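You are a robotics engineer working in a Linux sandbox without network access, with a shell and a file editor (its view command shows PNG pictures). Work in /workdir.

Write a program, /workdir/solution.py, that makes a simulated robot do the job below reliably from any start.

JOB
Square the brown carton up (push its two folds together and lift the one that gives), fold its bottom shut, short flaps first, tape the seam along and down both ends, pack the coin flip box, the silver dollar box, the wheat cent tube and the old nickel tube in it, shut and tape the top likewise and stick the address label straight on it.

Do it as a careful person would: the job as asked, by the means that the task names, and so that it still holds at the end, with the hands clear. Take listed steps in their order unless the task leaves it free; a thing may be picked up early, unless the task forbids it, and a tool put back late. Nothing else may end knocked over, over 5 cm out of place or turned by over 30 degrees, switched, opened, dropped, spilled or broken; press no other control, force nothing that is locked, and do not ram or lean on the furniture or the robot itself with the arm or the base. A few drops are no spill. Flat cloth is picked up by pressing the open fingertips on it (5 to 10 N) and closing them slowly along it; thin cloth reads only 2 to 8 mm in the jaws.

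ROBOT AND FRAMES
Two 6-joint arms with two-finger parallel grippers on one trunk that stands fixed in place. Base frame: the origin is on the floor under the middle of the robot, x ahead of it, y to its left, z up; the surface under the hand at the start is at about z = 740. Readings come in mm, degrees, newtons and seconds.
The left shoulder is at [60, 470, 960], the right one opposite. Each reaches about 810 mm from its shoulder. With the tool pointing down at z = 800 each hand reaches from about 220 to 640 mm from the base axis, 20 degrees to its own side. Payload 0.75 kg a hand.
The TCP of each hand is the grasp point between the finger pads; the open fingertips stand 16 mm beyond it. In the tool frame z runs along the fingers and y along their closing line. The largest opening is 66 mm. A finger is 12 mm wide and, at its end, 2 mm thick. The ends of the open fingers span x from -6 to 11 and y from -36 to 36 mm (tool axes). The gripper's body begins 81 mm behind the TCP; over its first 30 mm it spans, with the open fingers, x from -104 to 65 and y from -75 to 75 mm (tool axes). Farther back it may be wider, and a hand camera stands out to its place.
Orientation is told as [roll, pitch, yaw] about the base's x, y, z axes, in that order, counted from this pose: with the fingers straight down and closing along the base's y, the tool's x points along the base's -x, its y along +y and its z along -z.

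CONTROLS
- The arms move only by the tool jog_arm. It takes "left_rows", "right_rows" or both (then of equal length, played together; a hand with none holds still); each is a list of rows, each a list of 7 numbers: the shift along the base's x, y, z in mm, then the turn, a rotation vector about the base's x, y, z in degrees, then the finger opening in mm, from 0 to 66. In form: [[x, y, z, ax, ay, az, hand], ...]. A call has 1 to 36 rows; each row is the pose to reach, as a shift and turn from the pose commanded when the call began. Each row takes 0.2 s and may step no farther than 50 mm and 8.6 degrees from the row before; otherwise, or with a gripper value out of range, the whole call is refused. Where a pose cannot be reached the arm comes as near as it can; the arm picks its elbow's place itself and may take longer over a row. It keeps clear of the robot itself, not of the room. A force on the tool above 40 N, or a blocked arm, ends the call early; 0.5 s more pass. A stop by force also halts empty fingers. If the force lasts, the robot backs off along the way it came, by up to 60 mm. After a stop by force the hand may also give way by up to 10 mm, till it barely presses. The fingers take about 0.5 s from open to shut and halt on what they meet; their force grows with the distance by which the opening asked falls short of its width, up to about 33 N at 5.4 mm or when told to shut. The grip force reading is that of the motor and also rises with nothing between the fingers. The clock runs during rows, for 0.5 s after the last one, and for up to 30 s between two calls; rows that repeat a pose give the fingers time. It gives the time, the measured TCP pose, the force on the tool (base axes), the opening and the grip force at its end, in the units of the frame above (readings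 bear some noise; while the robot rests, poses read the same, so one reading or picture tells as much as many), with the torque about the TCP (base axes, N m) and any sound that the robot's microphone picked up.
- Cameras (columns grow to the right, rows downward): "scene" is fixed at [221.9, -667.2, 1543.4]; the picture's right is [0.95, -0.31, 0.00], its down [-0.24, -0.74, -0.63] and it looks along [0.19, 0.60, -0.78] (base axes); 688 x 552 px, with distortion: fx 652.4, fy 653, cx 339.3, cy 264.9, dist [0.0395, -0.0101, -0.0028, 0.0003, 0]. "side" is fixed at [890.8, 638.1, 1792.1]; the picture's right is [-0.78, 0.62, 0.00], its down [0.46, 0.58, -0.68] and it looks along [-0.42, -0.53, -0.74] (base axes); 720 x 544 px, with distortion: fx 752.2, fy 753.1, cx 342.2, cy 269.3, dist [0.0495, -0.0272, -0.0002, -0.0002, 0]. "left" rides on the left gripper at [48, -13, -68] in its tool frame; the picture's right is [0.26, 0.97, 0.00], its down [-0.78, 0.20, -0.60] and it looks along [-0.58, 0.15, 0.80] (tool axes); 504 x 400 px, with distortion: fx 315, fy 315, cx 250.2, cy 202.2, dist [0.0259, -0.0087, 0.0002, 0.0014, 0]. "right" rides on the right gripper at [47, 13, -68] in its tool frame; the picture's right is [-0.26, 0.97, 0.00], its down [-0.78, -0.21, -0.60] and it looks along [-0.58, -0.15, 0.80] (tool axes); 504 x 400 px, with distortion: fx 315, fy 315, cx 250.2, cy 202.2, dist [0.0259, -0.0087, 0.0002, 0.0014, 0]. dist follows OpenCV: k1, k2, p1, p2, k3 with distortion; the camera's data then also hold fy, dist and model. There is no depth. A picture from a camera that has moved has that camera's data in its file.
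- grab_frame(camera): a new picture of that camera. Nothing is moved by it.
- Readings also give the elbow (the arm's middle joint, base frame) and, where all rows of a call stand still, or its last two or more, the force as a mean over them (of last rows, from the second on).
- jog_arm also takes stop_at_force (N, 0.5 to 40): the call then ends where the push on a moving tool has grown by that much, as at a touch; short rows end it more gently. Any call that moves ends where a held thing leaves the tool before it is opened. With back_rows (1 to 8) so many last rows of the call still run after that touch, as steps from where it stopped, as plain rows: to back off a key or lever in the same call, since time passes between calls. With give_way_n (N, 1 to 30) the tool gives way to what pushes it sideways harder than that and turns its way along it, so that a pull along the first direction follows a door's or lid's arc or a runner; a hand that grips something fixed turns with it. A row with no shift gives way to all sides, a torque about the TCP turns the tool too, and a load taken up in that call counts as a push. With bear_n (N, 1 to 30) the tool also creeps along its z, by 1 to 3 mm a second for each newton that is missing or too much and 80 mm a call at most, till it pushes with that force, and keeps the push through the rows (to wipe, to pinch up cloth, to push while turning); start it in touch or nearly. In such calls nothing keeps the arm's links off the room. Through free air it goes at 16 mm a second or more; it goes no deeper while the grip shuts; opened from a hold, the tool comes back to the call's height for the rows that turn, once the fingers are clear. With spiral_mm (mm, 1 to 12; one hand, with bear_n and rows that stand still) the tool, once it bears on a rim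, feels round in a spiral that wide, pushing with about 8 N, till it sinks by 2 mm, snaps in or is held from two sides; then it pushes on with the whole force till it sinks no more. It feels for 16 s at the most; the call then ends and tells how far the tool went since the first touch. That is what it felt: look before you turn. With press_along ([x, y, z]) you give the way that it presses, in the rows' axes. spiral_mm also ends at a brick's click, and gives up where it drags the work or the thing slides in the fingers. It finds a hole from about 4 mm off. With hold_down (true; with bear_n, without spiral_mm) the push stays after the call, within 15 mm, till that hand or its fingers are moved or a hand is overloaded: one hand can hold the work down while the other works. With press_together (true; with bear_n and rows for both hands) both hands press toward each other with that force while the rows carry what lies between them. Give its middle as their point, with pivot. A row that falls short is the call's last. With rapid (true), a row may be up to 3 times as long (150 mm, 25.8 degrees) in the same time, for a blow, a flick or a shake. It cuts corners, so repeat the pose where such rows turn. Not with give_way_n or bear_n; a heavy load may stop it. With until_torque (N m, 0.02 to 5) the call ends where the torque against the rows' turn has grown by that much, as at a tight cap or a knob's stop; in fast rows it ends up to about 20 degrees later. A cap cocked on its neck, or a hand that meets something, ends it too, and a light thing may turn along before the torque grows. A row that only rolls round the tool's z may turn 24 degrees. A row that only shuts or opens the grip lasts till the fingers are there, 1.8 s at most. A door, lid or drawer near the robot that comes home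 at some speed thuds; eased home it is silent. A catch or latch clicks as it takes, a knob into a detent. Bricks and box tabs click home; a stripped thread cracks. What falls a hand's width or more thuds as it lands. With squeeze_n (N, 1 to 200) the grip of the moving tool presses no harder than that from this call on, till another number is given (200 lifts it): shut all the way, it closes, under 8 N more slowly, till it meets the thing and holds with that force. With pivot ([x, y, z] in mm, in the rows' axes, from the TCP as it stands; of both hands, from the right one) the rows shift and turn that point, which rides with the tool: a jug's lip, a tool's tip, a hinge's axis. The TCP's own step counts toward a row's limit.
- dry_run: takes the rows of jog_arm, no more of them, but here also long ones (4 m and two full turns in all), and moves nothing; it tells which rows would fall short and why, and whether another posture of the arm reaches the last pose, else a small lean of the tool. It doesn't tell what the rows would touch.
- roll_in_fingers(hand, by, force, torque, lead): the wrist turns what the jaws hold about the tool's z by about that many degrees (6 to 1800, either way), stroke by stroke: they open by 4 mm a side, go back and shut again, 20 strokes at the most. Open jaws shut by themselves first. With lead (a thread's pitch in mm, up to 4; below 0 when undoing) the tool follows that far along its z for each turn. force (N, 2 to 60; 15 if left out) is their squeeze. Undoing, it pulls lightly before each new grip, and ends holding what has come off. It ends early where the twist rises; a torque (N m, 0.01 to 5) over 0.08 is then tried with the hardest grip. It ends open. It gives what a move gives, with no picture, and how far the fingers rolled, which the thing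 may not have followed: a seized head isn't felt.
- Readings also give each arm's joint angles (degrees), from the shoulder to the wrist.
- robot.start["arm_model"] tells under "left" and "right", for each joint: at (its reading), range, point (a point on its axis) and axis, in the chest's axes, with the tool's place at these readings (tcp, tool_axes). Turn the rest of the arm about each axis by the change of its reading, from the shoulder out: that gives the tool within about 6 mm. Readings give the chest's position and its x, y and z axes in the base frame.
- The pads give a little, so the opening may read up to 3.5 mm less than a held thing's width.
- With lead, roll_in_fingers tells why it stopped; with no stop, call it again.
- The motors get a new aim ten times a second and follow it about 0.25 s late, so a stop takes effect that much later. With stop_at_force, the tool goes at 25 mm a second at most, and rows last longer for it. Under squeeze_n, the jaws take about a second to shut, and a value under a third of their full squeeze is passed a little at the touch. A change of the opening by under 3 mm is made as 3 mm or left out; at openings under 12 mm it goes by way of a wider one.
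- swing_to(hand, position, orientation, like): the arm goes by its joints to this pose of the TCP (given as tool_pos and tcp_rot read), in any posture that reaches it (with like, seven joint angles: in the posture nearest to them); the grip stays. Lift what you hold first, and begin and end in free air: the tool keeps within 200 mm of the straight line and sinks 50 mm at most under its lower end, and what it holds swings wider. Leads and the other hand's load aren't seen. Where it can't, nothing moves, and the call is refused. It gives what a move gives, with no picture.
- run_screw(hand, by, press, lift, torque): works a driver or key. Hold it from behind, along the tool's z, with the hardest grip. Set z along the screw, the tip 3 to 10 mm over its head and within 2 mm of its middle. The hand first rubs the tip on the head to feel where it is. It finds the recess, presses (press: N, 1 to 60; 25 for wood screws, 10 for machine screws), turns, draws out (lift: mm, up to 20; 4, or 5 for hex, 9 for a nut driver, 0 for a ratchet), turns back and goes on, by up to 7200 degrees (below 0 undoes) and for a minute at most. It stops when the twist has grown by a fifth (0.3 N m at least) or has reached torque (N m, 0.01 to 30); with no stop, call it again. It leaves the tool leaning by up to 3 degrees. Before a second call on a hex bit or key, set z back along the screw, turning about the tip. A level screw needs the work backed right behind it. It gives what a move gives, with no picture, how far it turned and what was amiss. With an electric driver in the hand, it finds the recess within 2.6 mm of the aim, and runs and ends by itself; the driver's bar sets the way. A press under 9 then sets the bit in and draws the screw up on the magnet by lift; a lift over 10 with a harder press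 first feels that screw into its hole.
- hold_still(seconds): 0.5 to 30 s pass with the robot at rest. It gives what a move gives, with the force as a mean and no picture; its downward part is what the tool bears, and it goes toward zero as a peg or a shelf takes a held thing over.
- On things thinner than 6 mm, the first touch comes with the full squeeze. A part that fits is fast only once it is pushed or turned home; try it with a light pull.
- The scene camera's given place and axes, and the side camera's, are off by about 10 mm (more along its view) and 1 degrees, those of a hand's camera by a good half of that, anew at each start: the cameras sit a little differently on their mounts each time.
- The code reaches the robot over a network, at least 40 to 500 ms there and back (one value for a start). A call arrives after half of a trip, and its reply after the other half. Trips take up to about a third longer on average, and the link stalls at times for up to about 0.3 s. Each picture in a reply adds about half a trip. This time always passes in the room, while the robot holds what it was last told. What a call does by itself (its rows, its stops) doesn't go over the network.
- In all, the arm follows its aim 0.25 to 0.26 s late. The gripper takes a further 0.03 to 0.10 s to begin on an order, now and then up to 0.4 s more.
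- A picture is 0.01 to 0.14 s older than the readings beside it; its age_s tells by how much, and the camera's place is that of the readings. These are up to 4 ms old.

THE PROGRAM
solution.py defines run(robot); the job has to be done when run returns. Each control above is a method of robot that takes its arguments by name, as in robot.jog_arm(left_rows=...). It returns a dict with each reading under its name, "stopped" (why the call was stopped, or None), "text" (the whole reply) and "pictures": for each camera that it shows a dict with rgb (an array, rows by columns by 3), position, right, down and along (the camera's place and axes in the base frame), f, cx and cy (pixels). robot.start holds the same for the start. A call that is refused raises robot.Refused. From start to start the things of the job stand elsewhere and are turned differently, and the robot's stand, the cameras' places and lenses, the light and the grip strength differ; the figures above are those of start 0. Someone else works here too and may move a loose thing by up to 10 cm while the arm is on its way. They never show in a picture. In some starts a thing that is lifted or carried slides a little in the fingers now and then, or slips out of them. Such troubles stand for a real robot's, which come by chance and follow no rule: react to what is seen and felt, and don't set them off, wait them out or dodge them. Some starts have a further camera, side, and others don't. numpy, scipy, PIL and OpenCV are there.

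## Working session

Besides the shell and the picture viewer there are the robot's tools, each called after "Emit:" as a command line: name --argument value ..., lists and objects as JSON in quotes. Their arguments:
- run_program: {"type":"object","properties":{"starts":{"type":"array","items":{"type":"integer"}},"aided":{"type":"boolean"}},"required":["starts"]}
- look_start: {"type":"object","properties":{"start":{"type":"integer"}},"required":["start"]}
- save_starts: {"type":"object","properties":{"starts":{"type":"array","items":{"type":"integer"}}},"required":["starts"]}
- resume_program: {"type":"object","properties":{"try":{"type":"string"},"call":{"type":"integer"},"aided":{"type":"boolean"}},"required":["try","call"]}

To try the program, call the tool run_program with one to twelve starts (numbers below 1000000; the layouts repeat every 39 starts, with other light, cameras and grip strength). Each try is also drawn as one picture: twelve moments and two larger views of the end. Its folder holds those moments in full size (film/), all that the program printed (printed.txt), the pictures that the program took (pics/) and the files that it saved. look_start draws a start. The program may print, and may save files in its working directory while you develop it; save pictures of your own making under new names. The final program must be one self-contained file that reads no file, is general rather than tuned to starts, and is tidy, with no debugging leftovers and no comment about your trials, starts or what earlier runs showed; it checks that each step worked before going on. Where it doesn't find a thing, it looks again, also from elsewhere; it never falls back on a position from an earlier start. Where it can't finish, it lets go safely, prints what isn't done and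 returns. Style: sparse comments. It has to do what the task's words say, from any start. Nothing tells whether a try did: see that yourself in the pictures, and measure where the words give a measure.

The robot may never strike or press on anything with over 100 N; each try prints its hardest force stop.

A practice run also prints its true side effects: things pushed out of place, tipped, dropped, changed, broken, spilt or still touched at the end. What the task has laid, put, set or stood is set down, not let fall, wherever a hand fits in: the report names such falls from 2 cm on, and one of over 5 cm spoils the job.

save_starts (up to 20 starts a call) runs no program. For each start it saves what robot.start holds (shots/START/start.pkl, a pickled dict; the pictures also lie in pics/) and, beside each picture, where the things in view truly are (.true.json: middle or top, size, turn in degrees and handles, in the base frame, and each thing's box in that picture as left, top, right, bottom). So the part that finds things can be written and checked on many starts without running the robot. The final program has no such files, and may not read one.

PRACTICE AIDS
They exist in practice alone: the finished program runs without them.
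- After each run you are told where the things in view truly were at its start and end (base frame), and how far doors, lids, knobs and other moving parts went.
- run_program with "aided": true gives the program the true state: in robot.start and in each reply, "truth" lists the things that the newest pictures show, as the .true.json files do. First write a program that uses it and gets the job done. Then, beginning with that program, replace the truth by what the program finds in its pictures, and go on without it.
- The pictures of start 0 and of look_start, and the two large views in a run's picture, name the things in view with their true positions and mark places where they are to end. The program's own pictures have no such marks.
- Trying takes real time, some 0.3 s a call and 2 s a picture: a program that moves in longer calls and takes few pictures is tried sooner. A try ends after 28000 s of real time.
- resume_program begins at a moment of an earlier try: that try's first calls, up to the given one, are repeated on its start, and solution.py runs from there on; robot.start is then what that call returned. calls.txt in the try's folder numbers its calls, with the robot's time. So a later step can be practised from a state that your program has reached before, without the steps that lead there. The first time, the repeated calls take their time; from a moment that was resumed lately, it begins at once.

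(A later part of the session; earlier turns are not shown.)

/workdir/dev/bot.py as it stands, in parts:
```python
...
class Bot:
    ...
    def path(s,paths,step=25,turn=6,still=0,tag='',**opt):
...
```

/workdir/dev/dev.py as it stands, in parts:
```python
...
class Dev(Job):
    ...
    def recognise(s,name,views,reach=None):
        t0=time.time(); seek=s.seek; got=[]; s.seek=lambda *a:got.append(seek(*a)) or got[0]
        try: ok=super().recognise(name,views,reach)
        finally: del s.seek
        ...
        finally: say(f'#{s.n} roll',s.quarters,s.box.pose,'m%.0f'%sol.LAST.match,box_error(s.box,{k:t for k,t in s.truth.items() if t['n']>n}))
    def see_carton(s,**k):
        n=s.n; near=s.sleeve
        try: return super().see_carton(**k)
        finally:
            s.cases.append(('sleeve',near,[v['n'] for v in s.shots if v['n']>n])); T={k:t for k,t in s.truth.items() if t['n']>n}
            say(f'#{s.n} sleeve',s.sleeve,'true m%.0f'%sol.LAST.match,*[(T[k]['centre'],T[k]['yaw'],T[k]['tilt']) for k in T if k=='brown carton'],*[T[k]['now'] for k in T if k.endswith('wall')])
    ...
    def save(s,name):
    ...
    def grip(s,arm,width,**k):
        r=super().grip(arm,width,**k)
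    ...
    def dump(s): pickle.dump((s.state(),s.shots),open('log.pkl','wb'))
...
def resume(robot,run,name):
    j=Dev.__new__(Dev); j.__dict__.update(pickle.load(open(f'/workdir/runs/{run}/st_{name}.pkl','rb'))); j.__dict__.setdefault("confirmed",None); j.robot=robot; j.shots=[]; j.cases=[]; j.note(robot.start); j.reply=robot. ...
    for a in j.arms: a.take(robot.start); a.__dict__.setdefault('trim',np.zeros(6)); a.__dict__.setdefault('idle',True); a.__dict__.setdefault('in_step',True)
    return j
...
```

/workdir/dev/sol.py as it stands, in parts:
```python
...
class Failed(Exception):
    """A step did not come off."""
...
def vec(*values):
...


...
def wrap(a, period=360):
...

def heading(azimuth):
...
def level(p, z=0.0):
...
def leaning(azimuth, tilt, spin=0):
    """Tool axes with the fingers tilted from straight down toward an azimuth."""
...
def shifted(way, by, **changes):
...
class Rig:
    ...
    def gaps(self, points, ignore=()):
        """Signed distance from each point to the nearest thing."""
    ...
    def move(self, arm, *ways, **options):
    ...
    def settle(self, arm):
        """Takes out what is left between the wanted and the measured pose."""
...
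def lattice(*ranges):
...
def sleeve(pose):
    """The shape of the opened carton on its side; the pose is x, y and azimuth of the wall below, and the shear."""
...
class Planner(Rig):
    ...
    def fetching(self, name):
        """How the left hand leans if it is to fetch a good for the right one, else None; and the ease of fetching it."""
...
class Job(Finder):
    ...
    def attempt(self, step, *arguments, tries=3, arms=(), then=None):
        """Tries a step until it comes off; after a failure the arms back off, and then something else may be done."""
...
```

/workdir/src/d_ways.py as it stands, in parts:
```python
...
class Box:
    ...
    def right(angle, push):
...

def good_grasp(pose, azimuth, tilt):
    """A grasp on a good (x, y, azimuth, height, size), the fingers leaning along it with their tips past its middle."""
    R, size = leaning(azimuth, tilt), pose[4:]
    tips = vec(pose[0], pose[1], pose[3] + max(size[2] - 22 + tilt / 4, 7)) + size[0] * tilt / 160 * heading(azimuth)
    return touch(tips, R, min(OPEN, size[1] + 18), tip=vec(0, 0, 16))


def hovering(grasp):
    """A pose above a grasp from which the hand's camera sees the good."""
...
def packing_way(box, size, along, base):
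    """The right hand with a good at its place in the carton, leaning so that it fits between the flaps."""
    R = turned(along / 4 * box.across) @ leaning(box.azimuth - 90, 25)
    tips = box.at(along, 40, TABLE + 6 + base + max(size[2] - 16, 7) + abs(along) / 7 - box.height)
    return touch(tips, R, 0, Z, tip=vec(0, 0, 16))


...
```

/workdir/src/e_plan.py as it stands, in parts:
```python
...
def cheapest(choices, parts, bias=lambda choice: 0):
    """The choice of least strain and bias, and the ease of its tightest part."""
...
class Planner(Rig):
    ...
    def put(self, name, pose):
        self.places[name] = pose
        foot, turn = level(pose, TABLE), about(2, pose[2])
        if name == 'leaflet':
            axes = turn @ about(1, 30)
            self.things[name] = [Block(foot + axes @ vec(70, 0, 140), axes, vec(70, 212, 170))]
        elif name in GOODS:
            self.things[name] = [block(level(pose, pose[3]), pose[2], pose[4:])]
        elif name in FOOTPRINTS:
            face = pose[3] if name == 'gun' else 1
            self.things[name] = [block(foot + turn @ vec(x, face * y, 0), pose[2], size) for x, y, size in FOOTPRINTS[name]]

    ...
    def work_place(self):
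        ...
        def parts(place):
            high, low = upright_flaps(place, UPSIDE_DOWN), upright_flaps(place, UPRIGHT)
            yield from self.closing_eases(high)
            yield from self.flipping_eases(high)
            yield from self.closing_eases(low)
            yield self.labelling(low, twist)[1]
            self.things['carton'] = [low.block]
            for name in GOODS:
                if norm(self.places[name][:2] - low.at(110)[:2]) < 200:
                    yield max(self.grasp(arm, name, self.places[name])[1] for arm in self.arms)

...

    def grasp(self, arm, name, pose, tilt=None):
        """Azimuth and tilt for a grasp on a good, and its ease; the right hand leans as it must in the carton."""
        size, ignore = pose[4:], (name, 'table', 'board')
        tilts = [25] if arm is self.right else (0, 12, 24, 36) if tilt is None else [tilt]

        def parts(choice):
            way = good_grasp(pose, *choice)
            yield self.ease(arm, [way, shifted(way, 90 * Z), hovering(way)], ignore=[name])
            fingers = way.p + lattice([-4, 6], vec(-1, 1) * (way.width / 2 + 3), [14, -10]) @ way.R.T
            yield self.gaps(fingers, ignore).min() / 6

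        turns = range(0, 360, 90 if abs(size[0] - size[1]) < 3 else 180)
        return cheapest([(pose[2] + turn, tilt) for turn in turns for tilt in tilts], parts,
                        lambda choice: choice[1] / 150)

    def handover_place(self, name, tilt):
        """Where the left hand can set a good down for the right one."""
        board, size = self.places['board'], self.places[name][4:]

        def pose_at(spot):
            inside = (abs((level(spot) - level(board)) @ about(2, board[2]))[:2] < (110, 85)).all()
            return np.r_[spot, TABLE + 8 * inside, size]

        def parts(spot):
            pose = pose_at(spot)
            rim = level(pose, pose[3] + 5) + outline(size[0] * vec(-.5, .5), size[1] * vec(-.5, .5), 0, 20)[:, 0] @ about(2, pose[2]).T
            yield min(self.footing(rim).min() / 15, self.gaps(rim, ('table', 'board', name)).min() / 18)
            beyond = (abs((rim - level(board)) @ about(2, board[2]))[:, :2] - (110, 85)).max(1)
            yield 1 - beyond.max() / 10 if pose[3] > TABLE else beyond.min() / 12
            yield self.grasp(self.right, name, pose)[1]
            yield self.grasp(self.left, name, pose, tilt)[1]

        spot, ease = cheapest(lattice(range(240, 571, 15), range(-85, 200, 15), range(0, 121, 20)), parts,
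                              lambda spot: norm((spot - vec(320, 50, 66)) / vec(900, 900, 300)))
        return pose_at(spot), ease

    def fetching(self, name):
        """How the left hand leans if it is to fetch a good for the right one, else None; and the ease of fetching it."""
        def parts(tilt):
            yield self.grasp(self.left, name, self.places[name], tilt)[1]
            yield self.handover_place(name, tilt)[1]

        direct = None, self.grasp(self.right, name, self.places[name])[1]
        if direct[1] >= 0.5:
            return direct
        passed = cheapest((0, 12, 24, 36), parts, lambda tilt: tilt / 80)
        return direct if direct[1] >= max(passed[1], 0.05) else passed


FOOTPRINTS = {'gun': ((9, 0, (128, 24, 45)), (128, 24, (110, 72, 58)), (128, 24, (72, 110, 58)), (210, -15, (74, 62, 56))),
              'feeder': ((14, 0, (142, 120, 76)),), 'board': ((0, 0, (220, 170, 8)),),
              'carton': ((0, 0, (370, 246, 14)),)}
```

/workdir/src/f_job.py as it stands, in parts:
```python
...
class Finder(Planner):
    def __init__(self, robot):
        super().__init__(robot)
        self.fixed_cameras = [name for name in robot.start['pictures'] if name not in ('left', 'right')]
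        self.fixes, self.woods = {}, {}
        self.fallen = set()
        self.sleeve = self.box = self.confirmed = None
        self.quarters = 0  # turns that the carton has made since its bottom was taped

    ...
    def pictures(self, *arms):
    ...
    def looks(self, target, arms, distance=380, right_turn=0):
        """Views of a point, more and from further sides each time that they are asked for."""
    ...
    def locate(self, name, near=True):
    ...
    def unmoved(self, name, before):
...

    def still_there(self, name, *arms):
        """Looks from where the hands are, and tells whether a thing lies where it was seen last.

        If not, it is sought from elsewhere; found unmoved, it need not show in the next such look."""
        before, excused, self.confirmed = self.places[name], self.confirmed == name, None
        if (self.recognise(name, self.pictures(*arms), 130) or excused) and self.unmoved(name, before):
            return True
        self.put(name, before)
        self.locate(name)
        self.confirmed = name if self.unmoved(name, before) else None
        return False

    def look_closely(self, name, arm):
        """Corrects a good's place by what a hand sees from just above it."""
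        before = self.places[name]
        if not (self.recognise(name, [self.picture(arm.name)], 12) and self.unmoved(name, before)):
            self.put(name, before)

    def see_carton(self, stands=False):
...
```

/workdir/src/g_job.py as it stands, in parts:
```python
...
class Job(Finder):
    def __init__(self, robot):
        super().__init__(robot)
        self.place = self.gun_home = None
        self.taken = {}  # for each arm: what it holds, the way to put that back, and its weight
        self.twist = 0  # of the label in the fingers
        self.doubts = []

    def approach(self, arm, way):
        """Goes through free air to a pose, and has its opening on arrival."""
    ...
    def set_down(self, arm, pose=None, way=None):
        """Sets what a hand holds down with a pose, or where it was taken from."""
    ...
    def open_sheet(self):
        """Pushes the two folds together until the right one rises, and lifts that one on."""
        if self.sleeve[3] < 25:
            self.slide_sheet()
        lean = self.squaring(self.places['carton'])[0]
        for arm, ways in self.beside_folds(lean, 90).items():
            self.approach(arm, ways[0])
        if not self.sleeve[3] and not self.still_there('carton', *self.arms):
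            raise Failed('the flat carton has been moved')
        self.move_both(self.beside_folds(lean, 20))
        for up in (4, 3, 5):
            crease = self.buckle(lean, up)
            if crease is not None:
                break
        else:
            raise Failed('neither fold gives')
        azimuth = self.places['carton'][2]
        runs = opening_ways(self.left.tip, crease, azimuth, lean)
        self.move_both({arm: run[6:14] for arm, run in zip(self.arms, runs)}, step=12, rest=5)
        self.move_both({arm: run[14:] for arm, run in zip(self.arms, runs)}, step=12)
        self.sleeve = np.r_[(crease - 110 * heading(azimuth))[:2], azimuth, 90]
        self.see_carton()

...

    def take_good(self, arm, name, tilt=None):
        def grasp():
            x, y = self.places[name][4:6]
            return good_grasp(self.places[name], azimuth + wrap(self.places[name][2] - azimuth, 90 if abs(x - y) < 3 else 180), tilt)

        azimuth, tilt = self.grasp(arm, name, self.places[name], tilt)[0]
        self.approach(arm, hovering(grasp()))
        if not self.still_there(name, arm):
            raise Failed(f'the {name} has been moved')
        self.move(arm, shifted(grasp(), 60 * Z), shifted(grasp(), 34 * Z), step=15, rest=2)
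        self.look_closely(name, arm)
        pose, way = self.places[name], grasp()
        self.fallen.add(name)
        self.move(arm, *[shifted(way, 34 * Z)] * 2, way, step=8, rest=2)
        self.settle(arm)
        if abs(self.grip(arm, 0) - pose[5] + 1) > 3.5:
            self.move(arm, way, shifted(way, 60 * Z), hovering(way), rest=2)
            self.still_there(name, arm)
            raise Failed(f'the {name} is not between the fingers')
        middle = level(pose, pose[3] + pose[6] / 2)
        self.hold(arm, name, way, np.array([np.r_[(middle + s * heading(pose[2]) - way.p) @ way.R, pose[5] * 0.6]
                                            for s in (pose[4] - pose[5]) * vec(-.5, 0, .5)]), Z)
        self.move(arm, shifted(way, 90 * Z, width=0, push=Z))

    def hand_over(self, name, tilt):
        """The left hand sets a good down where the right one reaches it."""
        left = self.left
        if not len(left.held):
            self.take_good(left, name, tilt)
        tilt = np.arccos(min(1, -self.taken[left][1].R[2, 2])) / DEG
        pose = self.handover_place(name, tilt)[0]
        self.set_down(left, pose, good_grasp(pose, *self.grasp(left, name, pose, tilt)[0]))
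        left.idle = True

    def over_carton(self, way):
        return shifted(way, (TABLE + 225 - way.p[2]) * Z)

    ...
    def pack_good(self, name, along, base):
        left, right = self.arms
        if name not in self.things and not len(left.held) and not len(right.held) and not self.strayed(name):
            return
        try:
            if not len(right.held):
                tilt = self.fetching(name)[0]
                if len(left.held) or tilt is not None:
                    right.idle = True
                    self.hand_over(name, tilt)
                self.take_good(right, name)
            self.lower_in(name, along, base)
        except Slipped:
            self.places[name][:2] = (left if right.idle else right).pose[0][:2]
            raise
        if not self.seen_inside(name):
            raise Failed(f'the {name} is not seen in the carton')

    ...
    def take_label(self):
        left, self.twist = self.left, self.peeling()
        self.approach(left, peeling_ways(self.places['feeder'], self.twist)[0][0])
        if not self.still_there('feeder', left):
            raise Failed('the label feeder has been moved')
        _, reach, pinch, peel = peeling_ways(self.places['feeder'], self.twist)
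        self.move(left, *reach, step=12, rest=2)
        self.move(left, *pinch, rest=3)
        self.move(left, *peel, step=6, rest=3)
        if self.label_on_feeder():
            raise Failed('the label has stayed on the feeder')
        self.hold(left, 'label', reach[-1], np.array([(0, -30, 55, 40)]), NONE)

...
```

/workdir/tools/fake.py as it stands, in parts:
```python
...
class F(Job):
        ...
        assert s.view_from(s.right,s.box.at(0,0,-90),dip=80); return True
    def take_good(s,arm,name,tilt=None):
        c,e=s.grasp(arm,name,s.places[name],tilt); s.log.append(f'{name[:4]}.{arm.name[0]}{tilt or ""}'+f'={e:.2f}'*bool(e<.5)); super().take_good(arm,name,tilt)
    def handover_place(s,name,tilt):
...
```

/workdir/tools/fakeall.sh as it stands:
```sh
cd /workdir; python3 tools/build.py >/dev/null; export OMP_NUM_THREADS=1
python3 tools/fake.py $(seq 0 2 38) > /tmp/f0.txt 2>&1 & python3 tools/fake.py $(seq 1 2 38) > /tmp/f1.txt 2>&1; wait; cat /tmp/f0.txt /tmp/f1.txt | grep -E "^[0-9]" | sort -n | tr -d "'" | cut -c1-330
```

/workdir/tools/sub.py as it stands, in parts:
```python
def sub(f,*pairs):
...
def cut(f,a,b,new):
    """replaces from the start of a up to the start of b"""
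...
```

Emit:
resume_program --try "113_start157" --call 99 --aided true

```text
start 157: the program ran to its end; ended at 418 s after 83 calls; force stops 0; side effects: none; picture: runs/115_start157/film.png
truly, at the start (base frame, mm): brown carton middle [533.0, -236.0, 742.0], turned -101.0 degrees; coin flip box middle [431.0, 148.0, 768.0], turned 77.0 degrees; brown carton inside top [492.0, -228.0, 818.0], turned -101.0 degrees; silver dollar box middle [521.0, 127.0, 761.0], turned 77.0 degrees; wheat cent tube middle [441.0, -2.0, 762.0], turned 77.0 degrees; old nickel tube middle [455.0, 56.0, 762.0], turned 77.0 degrees; address label middle [661.0, 89.0, 815.0], turned -90.0 degrees; brown carton left bottom flap middle [459.0, -185.0, 748.0], turned to 0.0 degrees (shut 90.0, open 0.0); brown carton front bottom flap middle [448.0, -219.0, 742.0], turned to 0.0 degrees (shut 90.0, open 0.0); goods board middle [460.0, 77.0, 744.0], turned 77.0 degrees; brown carton left wall middle [540.0, -201.0, 748.0], turned to 2.0 degrees (shut 90.0, open 0.0); brown carton back bottom flap middle [420.0, -366.0, 751.0], turned to 0.0 degrees (shut 90.0, open 0.0); brown carton right bottom flap middle [417.0, -401.0, 744.0], turned to -0.0 degrees (shut 90.0, open 0.0); brown carton back wall middle [504.0, -383.0, 751.0], turned to 178.0 degrees (shut 90.0, open 0.0); brown carton left top flap middle [621.0, -217.0, 748.0], turned to 0.0 degrees (shut 90.0, open 0.0); brown carton right wall middle [497.0, -418.0, 744.0], turned to 2.0 degrees (shut 90.0, open 0.0)
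truly, at the end (base frame, mm): brown carton middle [518.0, -146.0, 864.0], turned 127.0 degrees; coin flip box middle [431.0, 148.0, 768.0], turned 77.0 degrees; brown carton inside top [456.0, -192.0, 906.0], turned 127.0 degrees; silver dollar box middle [521.0, 127.0, 761.0], turned 77.0 degrees; wheat cent tube middle [442.0, 0.0, 762.0], turned 79.0 degrees; old nickel tube middle [455.0, 56.0, 762.0], turned 77.0 degrees; address label middle [661.0, 89.0, 815.0], turned -90.0 degrees; brown carton back bottom flap middle [390.0, -232.0, 950.0], turned to -0.7 degrees (shut 90.0, open 0.0); brown carton right bottom flap middle [409.0, -131.0, 912.0], turned to 85.0 degrees (shut 90.0, open 0.0); brown carton back wall middle [390.0, -232.0, 864.0], turned to 92.6 degrees (shut 90.0, open 0.0); brown carton front bottom flap middle [518.0, -146.0, 950.0], turned to 0.0 degrees (shut 90.0, open 0.0); brown carton right wall middle [387.0, -99.0, 864.0], turned to 87.4 degrees (shut 90.0, open 0.0); brown carton left bottom flap middle [499.0, -248.0, 903.0], turned to 98.4 degrees (shut 90.0, open 0.0); brown carton left wall middle [520.0, -279.0, 864.0], turned to 87.4 degrees (shut 90.0, open 0.0); brown carton back top flap middle [391.0, -232.0, 778.0], turned to 1.2 degrees (shut 90.0, open 0.0); brown carton right top flap middle [387.0, -99.0, 782.0], turned to -0.0 degrees (shut 90.0, open 0.0)
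truly, parts that move: brown carton left bottom flap turns from 90 (shut) to 0 (open) degrees: 0 at the start, -1.7 to 154.6 on the way, 98.4 at the end; brown carton front bottom flap turns from 90 (shut) to 0 (open) degrees: 0 at the start, 0 to 0.1 on the way, 0 at the end; brown carton left wall turns from 90 (shut) to 0 (open) degrees: 2 at the start, 2 to 135 on the way, 87.4 at the end; brown carton back bottom flap turns from 90 (shut) to 0 (open) degrees: 0 at the start, -2.3 to 2.4 on the way, -0.7 at the end; brown carton right bottom flap turns from 90 (shut) to 0 (open) degrees: -0 at the start, -0 to 154.8 on the way, 85 at the end; brown carton back wall turns from 90 (shut) to 0 (open) degrees: 178 at the start, 45 to 178 on the way, 92.6 at the end; brown carton left top flap turns from 90 (shut) to 0 (open) degrees: 0 at the start, 0 to 0 on the way, 0 at the end; brown carton right wall turns from 90 (shut) to 0 (open) degrees: 2 at the start, 2 to 135 on the way, 87.4 at the end
```

```bash
cd /workdir; cut -c1-170 runs/115_start157/out.txt | grep -v "left the tool"; cat > solution.py <<'X'
import sys; sys.path.insert(0,'/workdir/dev')
from dev import *
import sol
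def run(robot):
    run='113_start152' if abs(robot.start['t']-562.7)<3 else '113_start161'
    j=resume(robot,run,'3'); j.watch=('side','scene','left') if 'side' in j.fixed_cameras else ('scene','left')
    name='coin flip box'
    try: j.attempt(j.take_good,j.left,name,j.fetching(name)[0],tries=2)
    finally: j.dump()
X
```

```text
#114 box [ 422.6 -156.9  139.    95.8    0.3   -2.7   -1.9   -2.4] m20 true l0(-1,-4,0) r1(3,-5,0) n-0(1,-3,0) f0(-1,-7,0)
#129 box [ 449.4 -193.1  126.3   94.7    1.2   -2.    -2.    -2.9] m24 true l0(-3,-3,0) r1(0,-7,0) n-0(-2,-3,0) f0(-2,-7,0)
#150 box [ 448.9 -190.7  126.6   92.2   -0.2   64.2   -2.4   -2.9] m24 true l0(-3,-3,0) r66(0,-7,0) n-1(-1,-3,0) f0(-2,-7,0)
#161 box [ 450.2 -189.2  126.2   92.3   62.5   64.6   -2.7   -2.9] m26 true l64(-3,-3,0) r66(1,-8,0) n-1(0,-4,0) f0(-2,-7,0)
#172 box [ 443.2 -181.3  125.8   93.    99.3   64.    -3.    -2.1] m24 true l101(-2,-2,0) r66(1,-6,0) n-1(2,-2,0) f0(-2,-6,0)
#182 box [ 450.5 -192.7  125.6   92.    83.9   97.    -2.7   -1.1] m26 true l85(-3,-3,0) r98(1,-6,0) n-1(-1,-3,0) f0(-1,-7,0)
```

Emit:
resume_program --try "113_start152" --call 228 --aided true

```text
start 152: the program ran to its end; ended at 637 s after 99 calls; force stops 0; side effects: swap flips is still touched; picture: runs/116_start152/film.png
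truly, at the start (base frame, mm): brown carton middle [451.0, -81.0, 742.0], turned -84.0 degrees; coin flip box middle [325.0, 411.0, 768.0], turned 77.0 degrees; brown carton inside top [409.0, -86.0, 818.0], turned -84.0 degrees; silver dollar box middle [414.0, 390.0, 761.0], turned 77.0 degrees; wheat cent tube middle [334.0, 261.0, 762.0], turned 77.0 degrees; old nickel tube middle [348.0, 320.0, 762.0], turned 77.0 degrees; address label middle [576.0, 206.0, 815.0], turned -99.0 degrees; brown carton left bottom flap middle [365.0, -55.0, 748.0], turned to 0.0 degrees (shut 90.0, open 0.0); brown carton front bottom flap middle [365.0, -91.0, 742.0], turned to 0.0 degrees (shut 90.0, open 0.0); brown carton left wall middle [447.0, -46.0, 748.0], turned to 2.0 degrees (shut 90.0, open 0.0); goods board middle [353.0, 341.0, 744.0], turned 77.0 degrees; label feeder middle [602.0, 202.0, 777.0], turned -99.0 degrees; brown carton back bottom flap middle [382.0, -240.0, 751.0], turned to 0.0 degrees (shut 90.0, open 0.0); brown carton left top flap middle [529.0, -37.0, 748.0], turned to 0.0 degrees (shut 90.0, open 0.0); brown carton front top flap middle [536.0, -71.0, 742.0], turned to 0.0 degrees (shut 90.0, open 0.0); brown carton back wall middle [467.0, -230.0, 751.0], turned to 178.0 degrees (shut 90.0, open 0.0)
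truly, at the end (base frame, mm): brown carton middle [370.0, -187.0, 790.0], turned 124.0 degrees; coin flip box middle [324.0, 379.0, 862.0], turned 91.0 degrees; silver dollar box middle [414.0, 390.0, 761.0], turned 77.0 degrees; wheat cent tube middle [334.0, 261.0, 762.0], turned 77.0 degrees; old nickel tube middle [348.0, 319.0, 762.0], turned 78.0 degrees; address label middle [576.0, 206.0, 815.0], turned -99.0 degrees; goods board middle [353.0, 341.0, 744.0], turned 77.0 degrees; label feeder middle [602.0, 202.0, 777.0], turned -99.0 degrees; red tape gun middle [468.0, -445.0, 769.0], turned 20.0 degrees; brown carton left top flap middle [495.0, -234.0, 872.0], turned to 0.0 degrees (shut 90.0, open 0.0); brown carton front top flap middle [371.0, -187.0, 876.0], turned to 1.1 degrees (shut 90.0, open 0.0); brown carton left wall middle [495.0, -234.0, 790.0], turned to 87.6 degrees (shut 90.0, open 0.0); brown carton right top flap middle [370.0, -49.0, 872.0], turned to -0.0 degrees (shut 90.0, open 0.0); brown carton right wall middle [370.0, -49.0, 790.0], turned to 87.6 degrees (shut 90.0, open 0.0)
truly, parts that move: brown carton left bottom flap turns from 90 (shut) to 0 (open) degrees: 0 at the start, -0.6 to 156.2 on the way, 90 at the end; brown carton front bottom flap turns from 90 (shut) to 0 (open) degrees: 0 at the start, -2 to 90.3 on the way, 90.3 at the end; brown carton left wall turns from 90 (shut) to 0 (open) degrees: 2 at the start, 2 to 135 on the way, 87.6 at the end; brown carton back bottom flap turns from 90 (shut) to 0 (open) degrees: 0 at the start, -1.7 to 90.3 on the way, 90 at the end; brown carton left top flap turns from 90 (shut) to 0 (open) degrees: 0 at the start, 0 to 0 on the way, 0 at the end; brown carton front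 top flap turns from 90 (shut) to 0 (open) degrees: 0 at the start, 0 to 6.6 on the way, 1.1 at the end; brown carton back wall turns from 90 (shut) to 0 (open) degrees: 178 at the start, 45 to 178 on the way, 92.4 at the end; brown carton back top flap turns from 90 (shut) to 0 (open) degrees: 0 at the start, -5 to 0.7 on the way, -0.2 at the end
```

Emit:
resume_program --try "113_start161" --call 234 --aided true

```text
start 161: the program ran to its end; ended at 636 s after 44 calls; force stops 0; side effects: swap flips is still touched; picture: runs/117_start161/film.png
truly, at the start (base frame, mm): brown carton middle [471.0, -133.0, 742.0], turned -94.0 degrees; coin flip box middle [474.0, 116.0, 768.0], turned -88.0 degrees; brown carton inside top [429.0, -130.0, 818.0], turned -94.0 degrees; silver dollar box middle [382.0, 113.0, 761.0], turned -88.0 degrees; wheat cent tube middle [426.0, 258.0, 762.0], turned -88.0 degrees; old nickel tube middle [428.0, 198.0, 762.0], turned -88.0 degrees; address label middle [570.0, 165.0, 815.0], turned -85.0 degrees; goods board middle [428.0, 176.0, 744.0], turned -88.0 degrees; brown carton left bottom flap middle [392.0, -92.0, 748.0], turned to 0.0 degrees (shut 90.0, open 0.0); brown carton front bottom flap middle [385.0, -127.0, 742.0], turned to 0.0 degrees (shut 90.0, open 0.0); brown carton left wall middle [474.0, -98.0, 748.0], turned to 2.0 degrees (shut 90.0, open 0.0); label feeder middle [596.0, 167.0, 777.0], turned -85.0 degrees; brown carton back bottom flap middle [374.0, -276.0, 751.0], turned to 0.0 degrees (shut 90.0, open 0.0); brown carton right bottom flap middle [375.0, -312.0, 744.0], turned to -0.0 degrees (shut 90.0, open 0.0); brown carton back wall middle [460.0, -283.0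, 751.0], turned to 178.0 degrees (shut 90.0, open 0.0); brown carton left top flap middle [556.0, -104.0, 748.0], turned to 0.0 degrees (shut 90.0, open 0.0)
truly, at the end (base frame, mm): brown carton middle [378.0, -197.0, 790.0], turned 124.0 degrees; coin flip box middle [487.0, 140.0, 841.0], turned -88.0 degrees; silver dollar box middle [382.0, 113.0, 761.0], turned -88.0 degrees; wheat cent tube middle [426.0, 258.0, 762.0], turned -88.0 degrees; old nickel tube middle [428.0, 198.0, 762.0], turned -88.0 degrees; address label middle [571.0, 165.0, 818.0], turned -85.0 degrees; goods board middle [428.0, 176.0, 744.0], turned -88.0 degrees; label feeder middle [596.0, 167.0, 777.0], turned -85.0 degrees; brown carton right top flap middle [378.0, -59.0, 872.0], turned to -0.0 degrees (shut 90.0, open 0.0); brown carton right wall middle [378.0, -59.0, 790.0], turned to 87.8 degrees (shut 90.0, open 0.0); brown carton back top flap middle [502.0, -107.0, 876.0], turned to 1.0 degrees (shut 90.0, open 0.0); brown carton back wall middle [503.0, -107.0, 790.0], turned to 92.2 degrees (shut 90.0, open 0.0); brown carton right bottom flap middle [400.0, -90.0, 746.0], turned to 90.0 degrees (shut 90.0, open 0.0); brown carton front top flap middle [378.0, -197.0, 876.0], turned to 0.4 degrees (shut 90.0, open 0.0); brown carton back bottom flap middle [471.0, -128.0, 742.0], turned to 90.0 degrees (shut 90.0, open 0.0); brown carton left bottom flap middle [481.0, -214.0, 746.0], turned to 90.0 degrees (shut 90.0, open 0.0)
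truly, parts that move: brown carton left bottom flap turns from 90 (shut) to 0 (open) degrees: 0 at the start, -0.6 to 153.7 on the way, 90 at the end; brown carton front bottom flap turns from 90 (shut) to 0 (open) degrees: 0 at the start, -0.9 to 90.3 on the way, 90.3 at the end; brown carton left wall turns from 90 (shut) to 0 (open) degrees: 2 at the start, 2 to 135 on the way, 87.8 at the end; brown carton back bottom flap turns from 90 (shut) to 0 (open) degrees: 0 at the start, -1.7 to 90.4 on the way, 90 at the end; brown carton right bottom flap turns from 90 (shut) to 0 (open) degrees: -0 at the start, -2.3 to 154.6 on the way, 90 at the end; brown carton back wall turns from 90 (shut) to 0 (open) degrees: 178 at the start, 45 to 178 on the way, 92.2 at the end; brown carton left top flap turns from 90 (shut) to 0 (open) degrees: 0 at the start, 0 to 0 on the way, 0 at the end; brown carton front top flap turns from 90 (shut) to 0 (open) degrees: 0 at the start, 0 to 0.9 on the way, 0.4 at the end
```

```bash
cd /workdir; for r in 116_start152 117_start161; do echo $r; sed 's/(\[.*//' runs/$r/out.txt | cut -c1-150 | head -40; ls runs/$r/w_* | xargs -n1 basename | tr '\n' ' '; done
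```

```text
116_start152
#229 l [318.8 411.7 880. ] w66.0 F[ 4.7 -1.9 -0.2] 
#233 l [318.3 411.7 879.6] w66.0 F[ 3.8 -1.  -1. ] 
#239 coin flip box [318.6 412.8  77.  747.9  70.   54.   40. ] m43 err [-6.4  1.8 -0.  -0.1] 
#240 l [317.9 413.3 815.1] w66.0 F[ 0.6 -0.2  2.4] 
  shows coin flip box [np.int64(140)]
#244 coin flip box [327.2 386.9  75.2 743.2  70.   54.   40. ] m24 err [-6.8  4.9  0.2 -4.8] 
#245 Fl30 #245 l [340.7 408.3 798.6] w66.0 F[ 6.2 -2.8 28.8] 
#249 l [304.8 417.2 772.4] w66.0 F[ 0.2 -0.2  1.6] 
#253 l [312.3 413.7 778.9] w66.0 F[ 1.5 -0.3 -3.6] 
#257 l [317.7 412.3 780.4] w66.0 F[ 1.5 -0.8 -2.2] 
#261 l [318.1 412.6 780.6] w41.1 F[0.6 0.4 0. ] 
  grip l 41.1 33.3N #265 l [316.4 412.1 879.3] w66.0 F[ 1.5  0.3 -3.5] 
#271 coin flip box [318.1 379.3  92.9 746.9  70.   40.   54. ] m48 err [-5.9  2.3  0.9 -1.1] 
#272 l [ 152.9  491.4 1045.2] w66.0 F[2.2 0.2 0.8] 
#277 l [ 145.2  354.3 1045.4] w66.0 F[-1.1  1.7 -2.8] 
#283 coin flip box [318.6 379.   92.7 748.8  70.   40.   54. ] m55 err [-5.4  2.   0.7  0.8] 
  TROUBLE take_good the coin flip box is not between the fingers
#284 l [ 413.8  410.5 1125.6] w66.0 F[-3.3  0.6 -2.3] 
#288 l [ 414.3  410.4 1125.6] w66.0 F[-3.3  0.3 -1.8] 
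#292 r [ 347.5 -513.1 1076.5] w66.0 F[ 2.7 -1.   1.7] 
#296 r [ 347.5 -513.1 1076.4] w66.0 F[1.8 0.1 1.6] 
#300 l [318.6 380.4 896.8] w66.0 F[0.7 1.1 2.8] 
#304 l [317.9 380.2 895.7] w58.1 F[0.2 0.1 2. ] 
#310 coin flip box [317.9 379.5  92.9 746.8  70.   40.   54. ] m45 err [-6.1  2.5  0.9 -1.2] 
#311 l [317.5 379.9 830.7] w58.1 F[ 0.2 -0.2  1.4] 
  shows coin flip box [np.int64(152)]
#315 coin flip box [317.9 379.1  92.4 747.2  70.   40.   54. ] m37 err [-6.1  2.1  0.4 -0.8] 
#316 l [318.1 378.6 796.5] w58.1 F[ 1.2 -0.3  0.9] 
#320 l [317.9 378.7 796.3] w38.5 F[-1.8  0.6  3.4] 
  grip l 38.5 32.6N #324 l [316.7 379.8 883.5] w38.5 F[ 0.8  0.5 -4.5] 
w_0229_left.jpg w_0229_scene.jpg w_0229_side.jpg w_0233_left.jpg w_0233_scene.jpg w_0233_side.jpg w_0240_left.jpg w_0240_scene.jpg w_0240_side.jpg w_0245_left.jpg w_0245_scene.jpg w_0245_side.jpg w_0249_left.jpg w_0249_scene.jpg w_0249_side.jpg w_0253_left.jpg w_0253_scene.jpg w_0253_side.jpg w_0257_left.jpg w_0257_scene.jpg w_0257_side.jpg w_0261_left.jpg w_0261_scene.jpg w_0261_side.jpg w_0265_left.jpg w_0265_scene.jpg w_0265_side.jpg w_0272_left.jpg w_0272_scene.jpg w_0272_side.jpg w_0277_left.jpg w_0277_scene.jpg w_0277_side.jpg w_0284_left.jpg w_0284_scene.jpg w_0284_side.jpg w_0288_left.jpg w_0288_scene.jpg w_0288_side.jpg w_0292_left.jpg w_0292_scene.jpg w_0292_side.jpg w_0296_left.jpg w_0296_scene.jpg w_0296_side.jpg w_0300_left.jpg w_0300_scene.jpg w_0300_side.jpg w_0304_left.jpg w_0304_scene.jpg w_0304_side.jpg w_0311_left.jpg w_0311_scene.jpg w_0311_side.jpg w_0316_left.jpg w_0316_scene.jpg w_0316_side.jpg w_0320_left.jpg w_0320_scene.jpg w_0320_side.jpg w_0324_left.jpg w_0324_scene.jpg w_0324_side.jpg 117_start161
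#235 l [467.2 110.5 902.1] w66.0 F[ 0.5 -0.1  1.9] 
#239 l [467.9 116.9 880.3] w66.0 F[-2.   2.8  1. ] 
#243 l [467.4 116.5 879. ] w66.0 F[-3.3  2.1  0.5] 
#249 coin flip box [468.4 115.   92.1 747.4  70.   54.   40. ] m41 err [-5.6 -1.   0.1 -0.6] 
#250 l [468.4 115.3 816.4] w66.0 F[0.3 0.3 1.9] 
  shows coin flip box [np.int64(175)]
#254 coin flip box [469.  113.9  91.8 748.2  70.   54.   40. ] m46 err [-5.  -2.1 -0.2  0.2] 
#255 l [461.3 104.2 790.7] w64.6 F[-8.2  2.6 13.1] 
#259 l [460.9 103.5 788.4] w63.6 F[-18.5   7.9  18.9] 
#263 Fl29 #263 l [461.1 103.5 788.1] w63.4 F[-18.8   6.1  21.3] 
#267 Fl32 #267 l [461.9 103.3 787.7] w62.5 F[-19.5   5.   24.6] 
#271 l [464.2 105.1 783.9] w52.2 F[-15.6   2.6  19.9] 
  grip l 52.2 29.0N #275 l [482.5 128.6 856.7] w52.4 F[ 0.9 -0.6 -4.1] 
w_0235_left.jpg w_0235_scene.jpg w_0235_side.jpg w_0239_left.jpg w_0239_scene.jpg w_0239_side.jpg w_0243_left.jpg w_0243_scene.jpg w_0243_side.jpg w_0250_left.jpg w_0250_scene.jpg w_0250_side.jpg w_0255_left.jpg w_0255_scene.jpg w_0255_side.jpg w_0259_left.jpg w_0259_scene.jpg w_0259_side.jpg w_0263_left.jpg w_0263_scene.jpg w_0263_side.jpg w_0267_left.jpg w_0267_scene.jpg w_0267_side.jpg w_0271_left.jpg w_0271_scene.jpg w_0271_side.jpg w_0275_left.jpg w_0275_scene.jpg w_0275_side.jpg 
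```

```bash
cd /workdir && grep -h "has been moved" runs/*/out.txt | sed 's/.*TROUBLE//' | sort | uniq -c; grep -l "has been moved" runs/*/out.txt | tr '\n' ' '; python3 - <<'E'
from PIL import Image
fs=[f'/workdir/runs/117_start161/w_{n}_{c}.jpg' for n in ('0250','0259','0275') for c in ('scene','side','left')]
out=Image.new('RGB',(1500,1200))
for i,f in enumerate(fs):
    im=Image.open(f)
    if 'scene' in f: im=im.crop((190,100,390,260))
    if 'side' in f: im=im.crop((180,300,430,500))
    out.paste(im.resize((500,400),Image.BICUBIC),(500*(i%3),400*(i//3)))
out.save('/workdir/v/a.jpg')
E
```

```text
      1     raise Failed(f'the {name} has been moved')
      1  pack_good the coin flip box has been moved
      2  pack_good the old nickel tube has been moved
     12  pack_good the wheat cent tube has been moved
      2  present_gun the tape gun has been moved
      1 sol.Failed: the wheat cent tube has been moved
runs/080_start0/out.txt runs/084_start2/out.txt runs/085_start7/out.txt runs/091_start53/out.txt runs/100_start119/out.txt runs/113_start152/out.txt runs/113_start153/out.txt 
```

View /workdir/v/a.jpg

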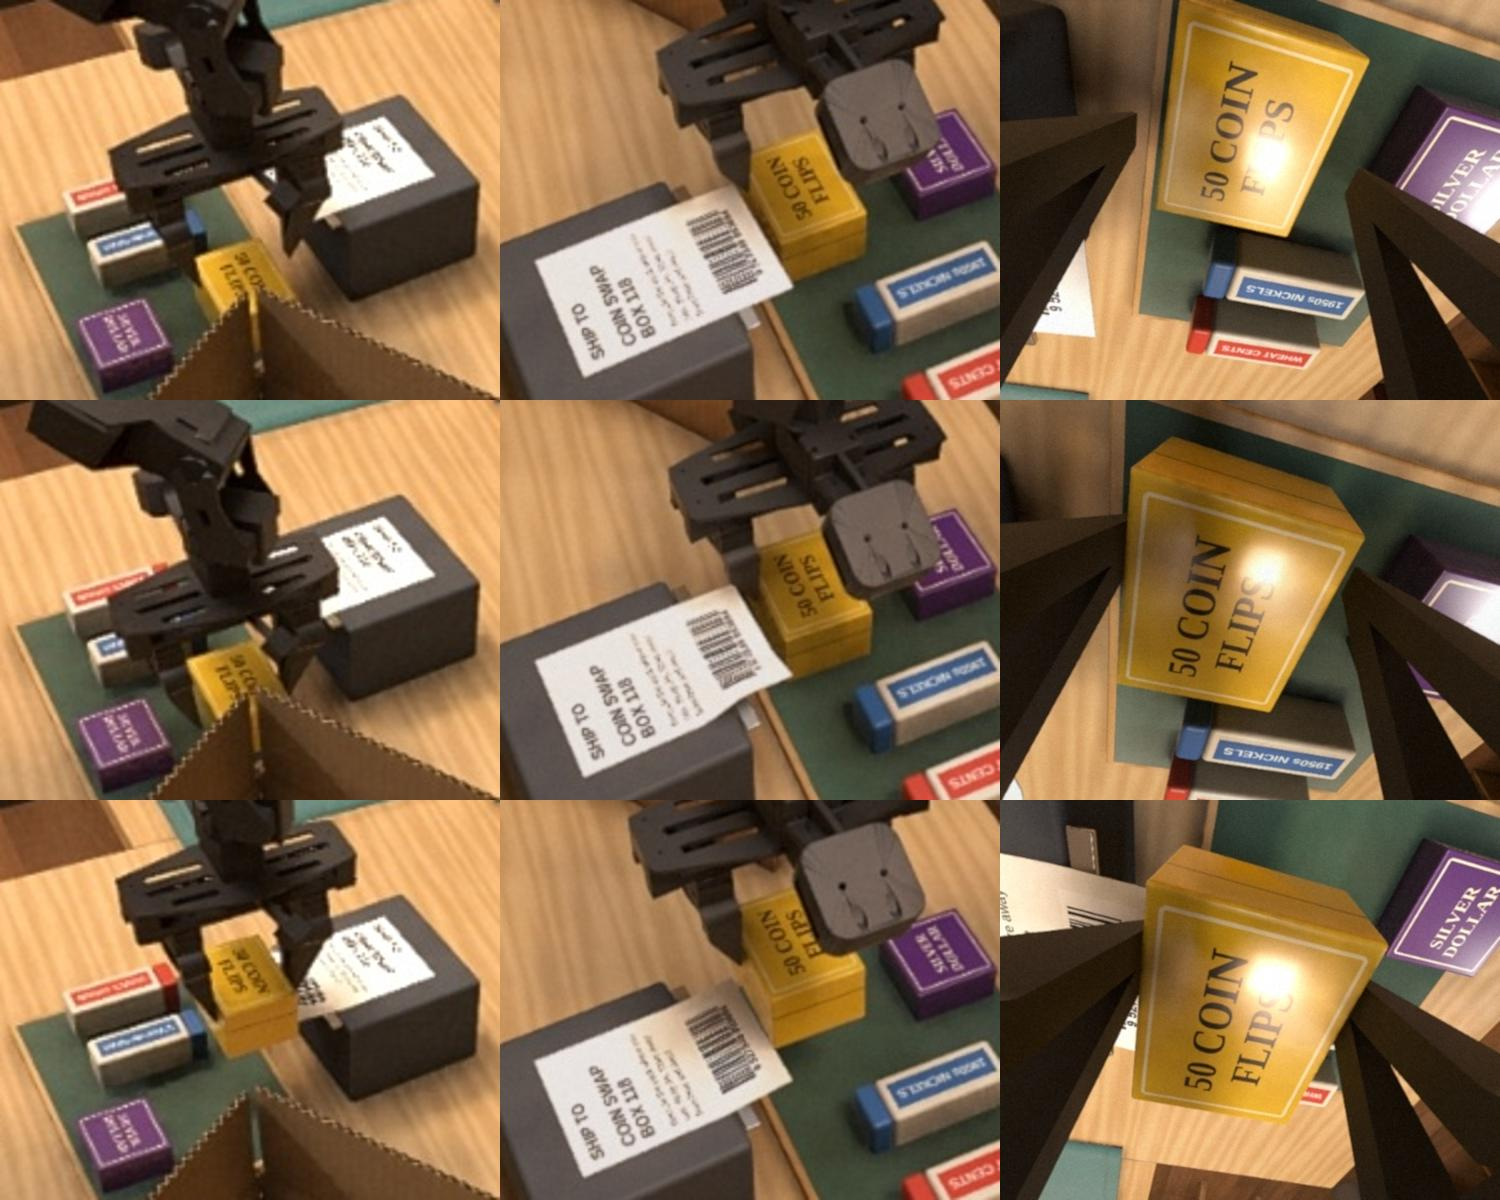

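```bash
cd /workdir && python3 - <<'E'
import sys; sys.path.insert(0,'tools')
from sub import *
cut('src/f_job.py','    def still_there(self','    def see_carton','''    def still_there(self, name, *arms):
        """Looks from where the hands are, and tells whether a thing lies where it was seen last.

        If not, it is sought from elsewhere; found unmoved, it need not show in the next two such looks."""
        before, excuses = self.places[name], self.excuses.pop(name, 0)
        if (self.recognise(name, self.pictures(*arms), 130) or excuses) and self.unmoved(name, before):
            self.excuses[name] = max(0, excuses - 1)
            return True
        self.put(name, before)
        self.locate(name)
        self.excuses[name] = 2 * self.unmoved(name, before)
        return False

    def expect(self, name, *arms):
        if not self.still_there(name, *arms):
            raise Failed(f'the {name} has been moved')

''')
sub('src/f_job.py',"self.sleeve = self.box = self.confirmed = None","self.sleeve = self.box = None",
 "self.fixes, self.woods = {}, {}","self.fixes, self.woods, self.excuses = {}, {}, {}")
sub('src/g_job.py',"""        if not self.sleeve[3] and not self.still_there('carton', *self.arms):
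            raise Failed('the flat carton has been moved')
""","""        if not self.sleeve[3]:
            self.expect('carton', *self.arms)
""","""        if not self.still_there('feeder', left):
            raise Failed('the label feeder has been moved')
""","""        self.expect('feeder', left)
""")
cut('src/g_job.py','    def take_good(self','        middle = level(pose, pose[3] + pose[6] / 2)','''    def take_good(self, arm, name, style):
        def grasp(up=0):
            pose = self.places[name]
            turn = wrap(pose[2] - azimuth, 90 if abs(pose[4] - pose[5]) < 3 else 180)
            return shifted(good_grasp(pose, azimuth + turn, *style), up * Z)

        azimuth = self.grasp(arm, name, self.places[name], style)[0]
        self.approach(arm, hovering(grasp()))
        self.expect(name, arm)
        self.move(arm, grasp(60), grasp(34), step=15, rest=2)
        self.expect(name, arm)
        pose, way = self.places[name], grasp()
        self.move(arm, grasp(34), grasp(34), way, step=8, rest=2)
        self.settle(arm)
        if abs(self.grip(arm, 0) - pose[5] + 1) > 3.5:
            self.move(arm, way, grasp(60), hovering(way), rest=2)
            self.fallen.add(name)
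            self.expect(name, arm)
            raise Failed(f'the {name} is not between the fingers')
''')
cut('src/g_job.py','    def hand_over(self','    def over_carton','''    def hand_over(self, name):
        """The left hand sets a good down where the right one reaches it."""
        left = self.left
        if not len(left.held):
            self.take_good(left, name, self.style)
        pose = self.handover_place(name, self.style)[0]
        self.set_down(left, pose, good_grasp(pose, self.grasp(left, name, pose, self.style)[0], *self.style))
        left.idle = True

''')
sub('src/g_job.py',"""                tilt = self.fetching(name)[0]
                if len(left.held) or tilt is not None:
                    right.idle = True
                    self.hand_over(name, tilt)
                self.take_good(right, name)
""","""                if not len(left.held):
                    self.style = self.fetching(name)
                if self.style:
                    right.idle = True
                    self.hand_over(name)
                self.take_good(right, name, PACKING_STYLE)
""","""        self.twist = 0  # of the label in the fingers
""","""        self.style = None  # of the left hand's grasp on a good
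        self.twist = 0  # of the label in the fingers
""")
cut('src/e_plan.py','    def grasp(self','    def handover_place','''    def grasp(self, arm, name, pose, style):
        """The azimuth for a grasp on a good, and its ease."""
        def parts(azimuth):
            way = good_grasp(pose, azimuth, *style)
            yield self.ease(arm, [way, shifted(way, 90 * Z), hovering(way)], ignore=[name])
            sides = vec(-1, 1) * way.width / 2
            fingers = np.vstack([lattice((-4, 6), sides + (-3, 3), (14, -10)), lattice((-22, 0, 24), sides + (-17, 17), [-33])])
            yield self.gaps(way.p + fingers @ way.R.T, (name, 'table', 'board')).min() / 6

        return cheapest(pose[2] + np.arange(0, 360, 90 if abs(pose[4] - pose[5]) < 3 else 180), parts)

    def taking_ease(self, name):
        return max(self.grasp(arm, name, self.places[name], style)[1]
                   for arm, styles in ((self.left, FETCHING_STYLES[:4]), (self.right, [PACKING_STYLE])) for style in styles)

''')
sub('src/e_plan.py',"yield max(self.grasp(arm, name, self.places[name])[1] for arm in self.arms)","yield self.taking_ease(name)",
 "def handover_place(self, name, tilt):","def handover_place(self, name, style):",
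 """            yield self.grasp(self.right, name, pose)[1]
            yield self.grasp(self.left, name, pose, tilt)[1]
""","""            yield self.grasp(self.right, name, pose, PACKING_STYLE)[1]
            yield self.grasp(self.left, name, pose, style)[1]
""","'feeder': ((14, 0, (142, 120, 76)),), 'board': ((0, 0, (220, 170, 8)),),\n              'carton'","'feeder': ((31, 0, (108, 120, 76)), (-39, 0, (36, 78, 76))),\n              'board': ((0, 0, (220, 170, 8)),), 'carton'")
cut('src/e_plan.py','    def fetching(self','\n\nFOOTPRINTS','''    def fetching(self, name):
        """The style in which the left hand is to fetch a good, or None if the right one takes it itself."""
        def parts(style):
            yield self.grasp(self.left, name, self.places[name], style)[1]
            yield self.handover_place(name, style)[1]

        direct = self.grasp(self.right, name, self.places[name], PACKING_STYLE)[1]
        if direct < 0.5:
            style, ease = cheapest(FETCHING_STYLES, parts, lambda style: style[0] / 80 + abs(style[1]) / 50)
            return style if direct < max(ease, 0.05) else None
''')
sub('src/d_ways.py','''def good_grasp(pose, azimuth, tilt):''','''# A grasp's style is its tilt and its shift along the good.
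PACKING_STYLE = 25, 0
FETCHING_STYLES = [(tilt, shift) for shift in (0, -20, 20) for tilt in (0, 12, 24, 36)]


def good_grasp(pose, azimuth, tilt, shift):''',"+ size[0] * tilt / 160 * heading(azimuth)","+ (shift + size[0] * tilt / 160) * heading(azimuth)",
"leaning(box.azimuth - 90, 25)\n    tips","leaning(box.azimuth - 90, PACKING_STYLE[0])\n    tips")
sub('tools/fake.py',"""    def take_good(s,arm,name,tilt=None):
        c,e=s.grasp(arm,name,s.places[name],tilt); s.log.append(f'{name[:4]}.{arm.name[0]}{tilt or ""}'""","""    def take_good(s,arm,name,tilt=None):
        c,e=s.grasp(arm,name,s.places[name],tilt); s.log.append(f'{name[:4]}.{arm.name[0]}{tilt if arm is s.left and any(tilt) else ""}'""")
E
sed -i 's/setdefault("confirmed",None)/setdefault("excuses",{})/' dev/dev.py; time PACK=1 sh tools/fakeall.sh | sed 's/ [0-9]* \[/ [/; s/ 0 0 {}//'
```

```text
0 ok [ 428. -156.  127.] old .l old .r whea.l whea.r coin.l coin.r silv.l silv.r
1 ok [ 443. -186.  127.] old .l old .r whea.l(36, -20) whea.r coin.l coin.r silv.l silv.r
2 ok [ 443. -186.  127.] old .r whea.l(36, 0) whea.r coin.l coin.r silv.l silv.r
3 ok [ 413. -186.  127.] old .r whea.r coin.l coin.r silv.l silv.r
4 ok [ 428. -156.  127.] old .l old .r whea.l whea.r coin.r silv.r
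5 ok [ 428. -156.  127.] old .l old .r whea.l whea.r coin.l(12, 0)=0.26 coin.ho0.35 coin.r silv.l silv.r
6 ok [ 428. -156.  127.] old .l old .r whea.l whea.r coin.l coin.r silv.l silv.r
7 ok [ 428. -156.  127.] old .l old .r whea.r coin.l coin.r silv.l silv.r
8 ok [ 428. -156.  127.] old .l old .r whea.l whea.r coin.l coin.r silv.l silv.r
9 ok [ 428. -171.  122.] old .r whea.r coin.l coin.r silv.l(36, 0) silv.r
10 ok [ 428. -156.  127.] old .l old .r whea.l whea.r coin.l coin.r silv.l silv.r
11 ok [ 413. -171.  122.] old .l old .r whea.l whea.r coin.l coin.r silv.l silv.r
12 ok [ 443. -171.  127.] old .l old .r whea.l=0.33 whea.r coin.l coin.r silv.l silv.r
13 ok [ 428. -156.  127.] old .l old .r whea.l whea.r coin.l coin.r silv.r
14 ok [ 428. -156.  127.] old .l old .r whea.l whea.r coin.l coin.r silv.l silv.r
15 ok [ 428. -156.  127.] old .l old .r whea.l whea.r coin.l coin.r silv.l silv.r
16 ok [ 413. -186.  127.] 0 0 {take_good>carton.rT: -4} old .l old .r whea.r coin.l coin.r silv.l silv.r
17 ok [ 368. -201.  117.] old .l old .r whea.l whea.r coin.l coin.r silv.r
18 ok [ 428. -156.  127.] old .l old .r whea.l whea.r coin.l coin.r silv.l silv.r
19 ok [ 428. -156.  127.] old .l old .r whea.l whea.r coin.l coin.r silv.l silv.r
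20 ok [ 443. -156.  127.] old .l old .r whea.l(12, 0) whea.r coin.l coin.r silv.l silv.r
21 ok [ 428. -156.  127.] old .l old .r whea.l whea.r coin.l coin.r silv.l silv.r
22 ok [ 443. -156.  127.] old .l old .r whea.l whea.r coin.l coin.r silv.l silv.r
23 ok [ 428. -156.  127.] old .l old .r whea.l whea.r coin.l coin.r silv.l silv.r
24 ok [ 413. -186.  122.] old .r whea.r coin.l coin.r silv.l silv.r
25 ok [ 383. -186.  122.] old .l old .r whea.l whea.r coin.l coin.r silv.r
26 ok [ 428. -156.  127.] old .l old .r whea.l whea.r coin.l coin.r silv.l silv.r
27 ok [ 398. -186.  122.] old .l old .r whea.l whea.r coin.l coin.r silv.l silv.r
28 ok [ 428. -156.  127.] old .l old .r whea.l whea.r coin.l coin.r silv.l silv.r
29 ok [ 428. -156.  127.] old .l old .r whea.r coin.l coin.r silv.l silv.r
30 ok [ 428. -156.  127.] old .l old .r whea.l whea.r coin.l coin.r silv.r
31 ok [ 428. -156.  127.] old .l old .r whea.l whea.r coin.l coin.r silv.l silv.r
32 ok [ 428. -156.  127.] old .l old .r whea.l whea.r coin.l coin.r silv.l silv.r
33 ok [ 428. -156.  127.] old .l old .r whea.l whea.r coin.l coin.r silv.l silv.r
34 ok [ 428. -141.  127.] old .l old .r whea.l whea.r coin.l coin.r silv.l silv.r
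35 ok [ 428. -141.  132.] old .l old .r whea.l whea.r coin.l coin.r silv.l silv.r
36 ok [ 428. -156.  127.] old .l old .r whea.l whea.r coin.l coin.r silv.l silv.r
37 ok [ 428. -156.  127.] old .l old .r whea.l whea.r coin.l coin.r silv.l silv.r
38 ok [ 428. -141.  127.] old .l old .r whea.l whea.r coin.l coin.r silv.l silv.r
real	3m4.884s
user	5m9.860s
sys	0m0.648s
```

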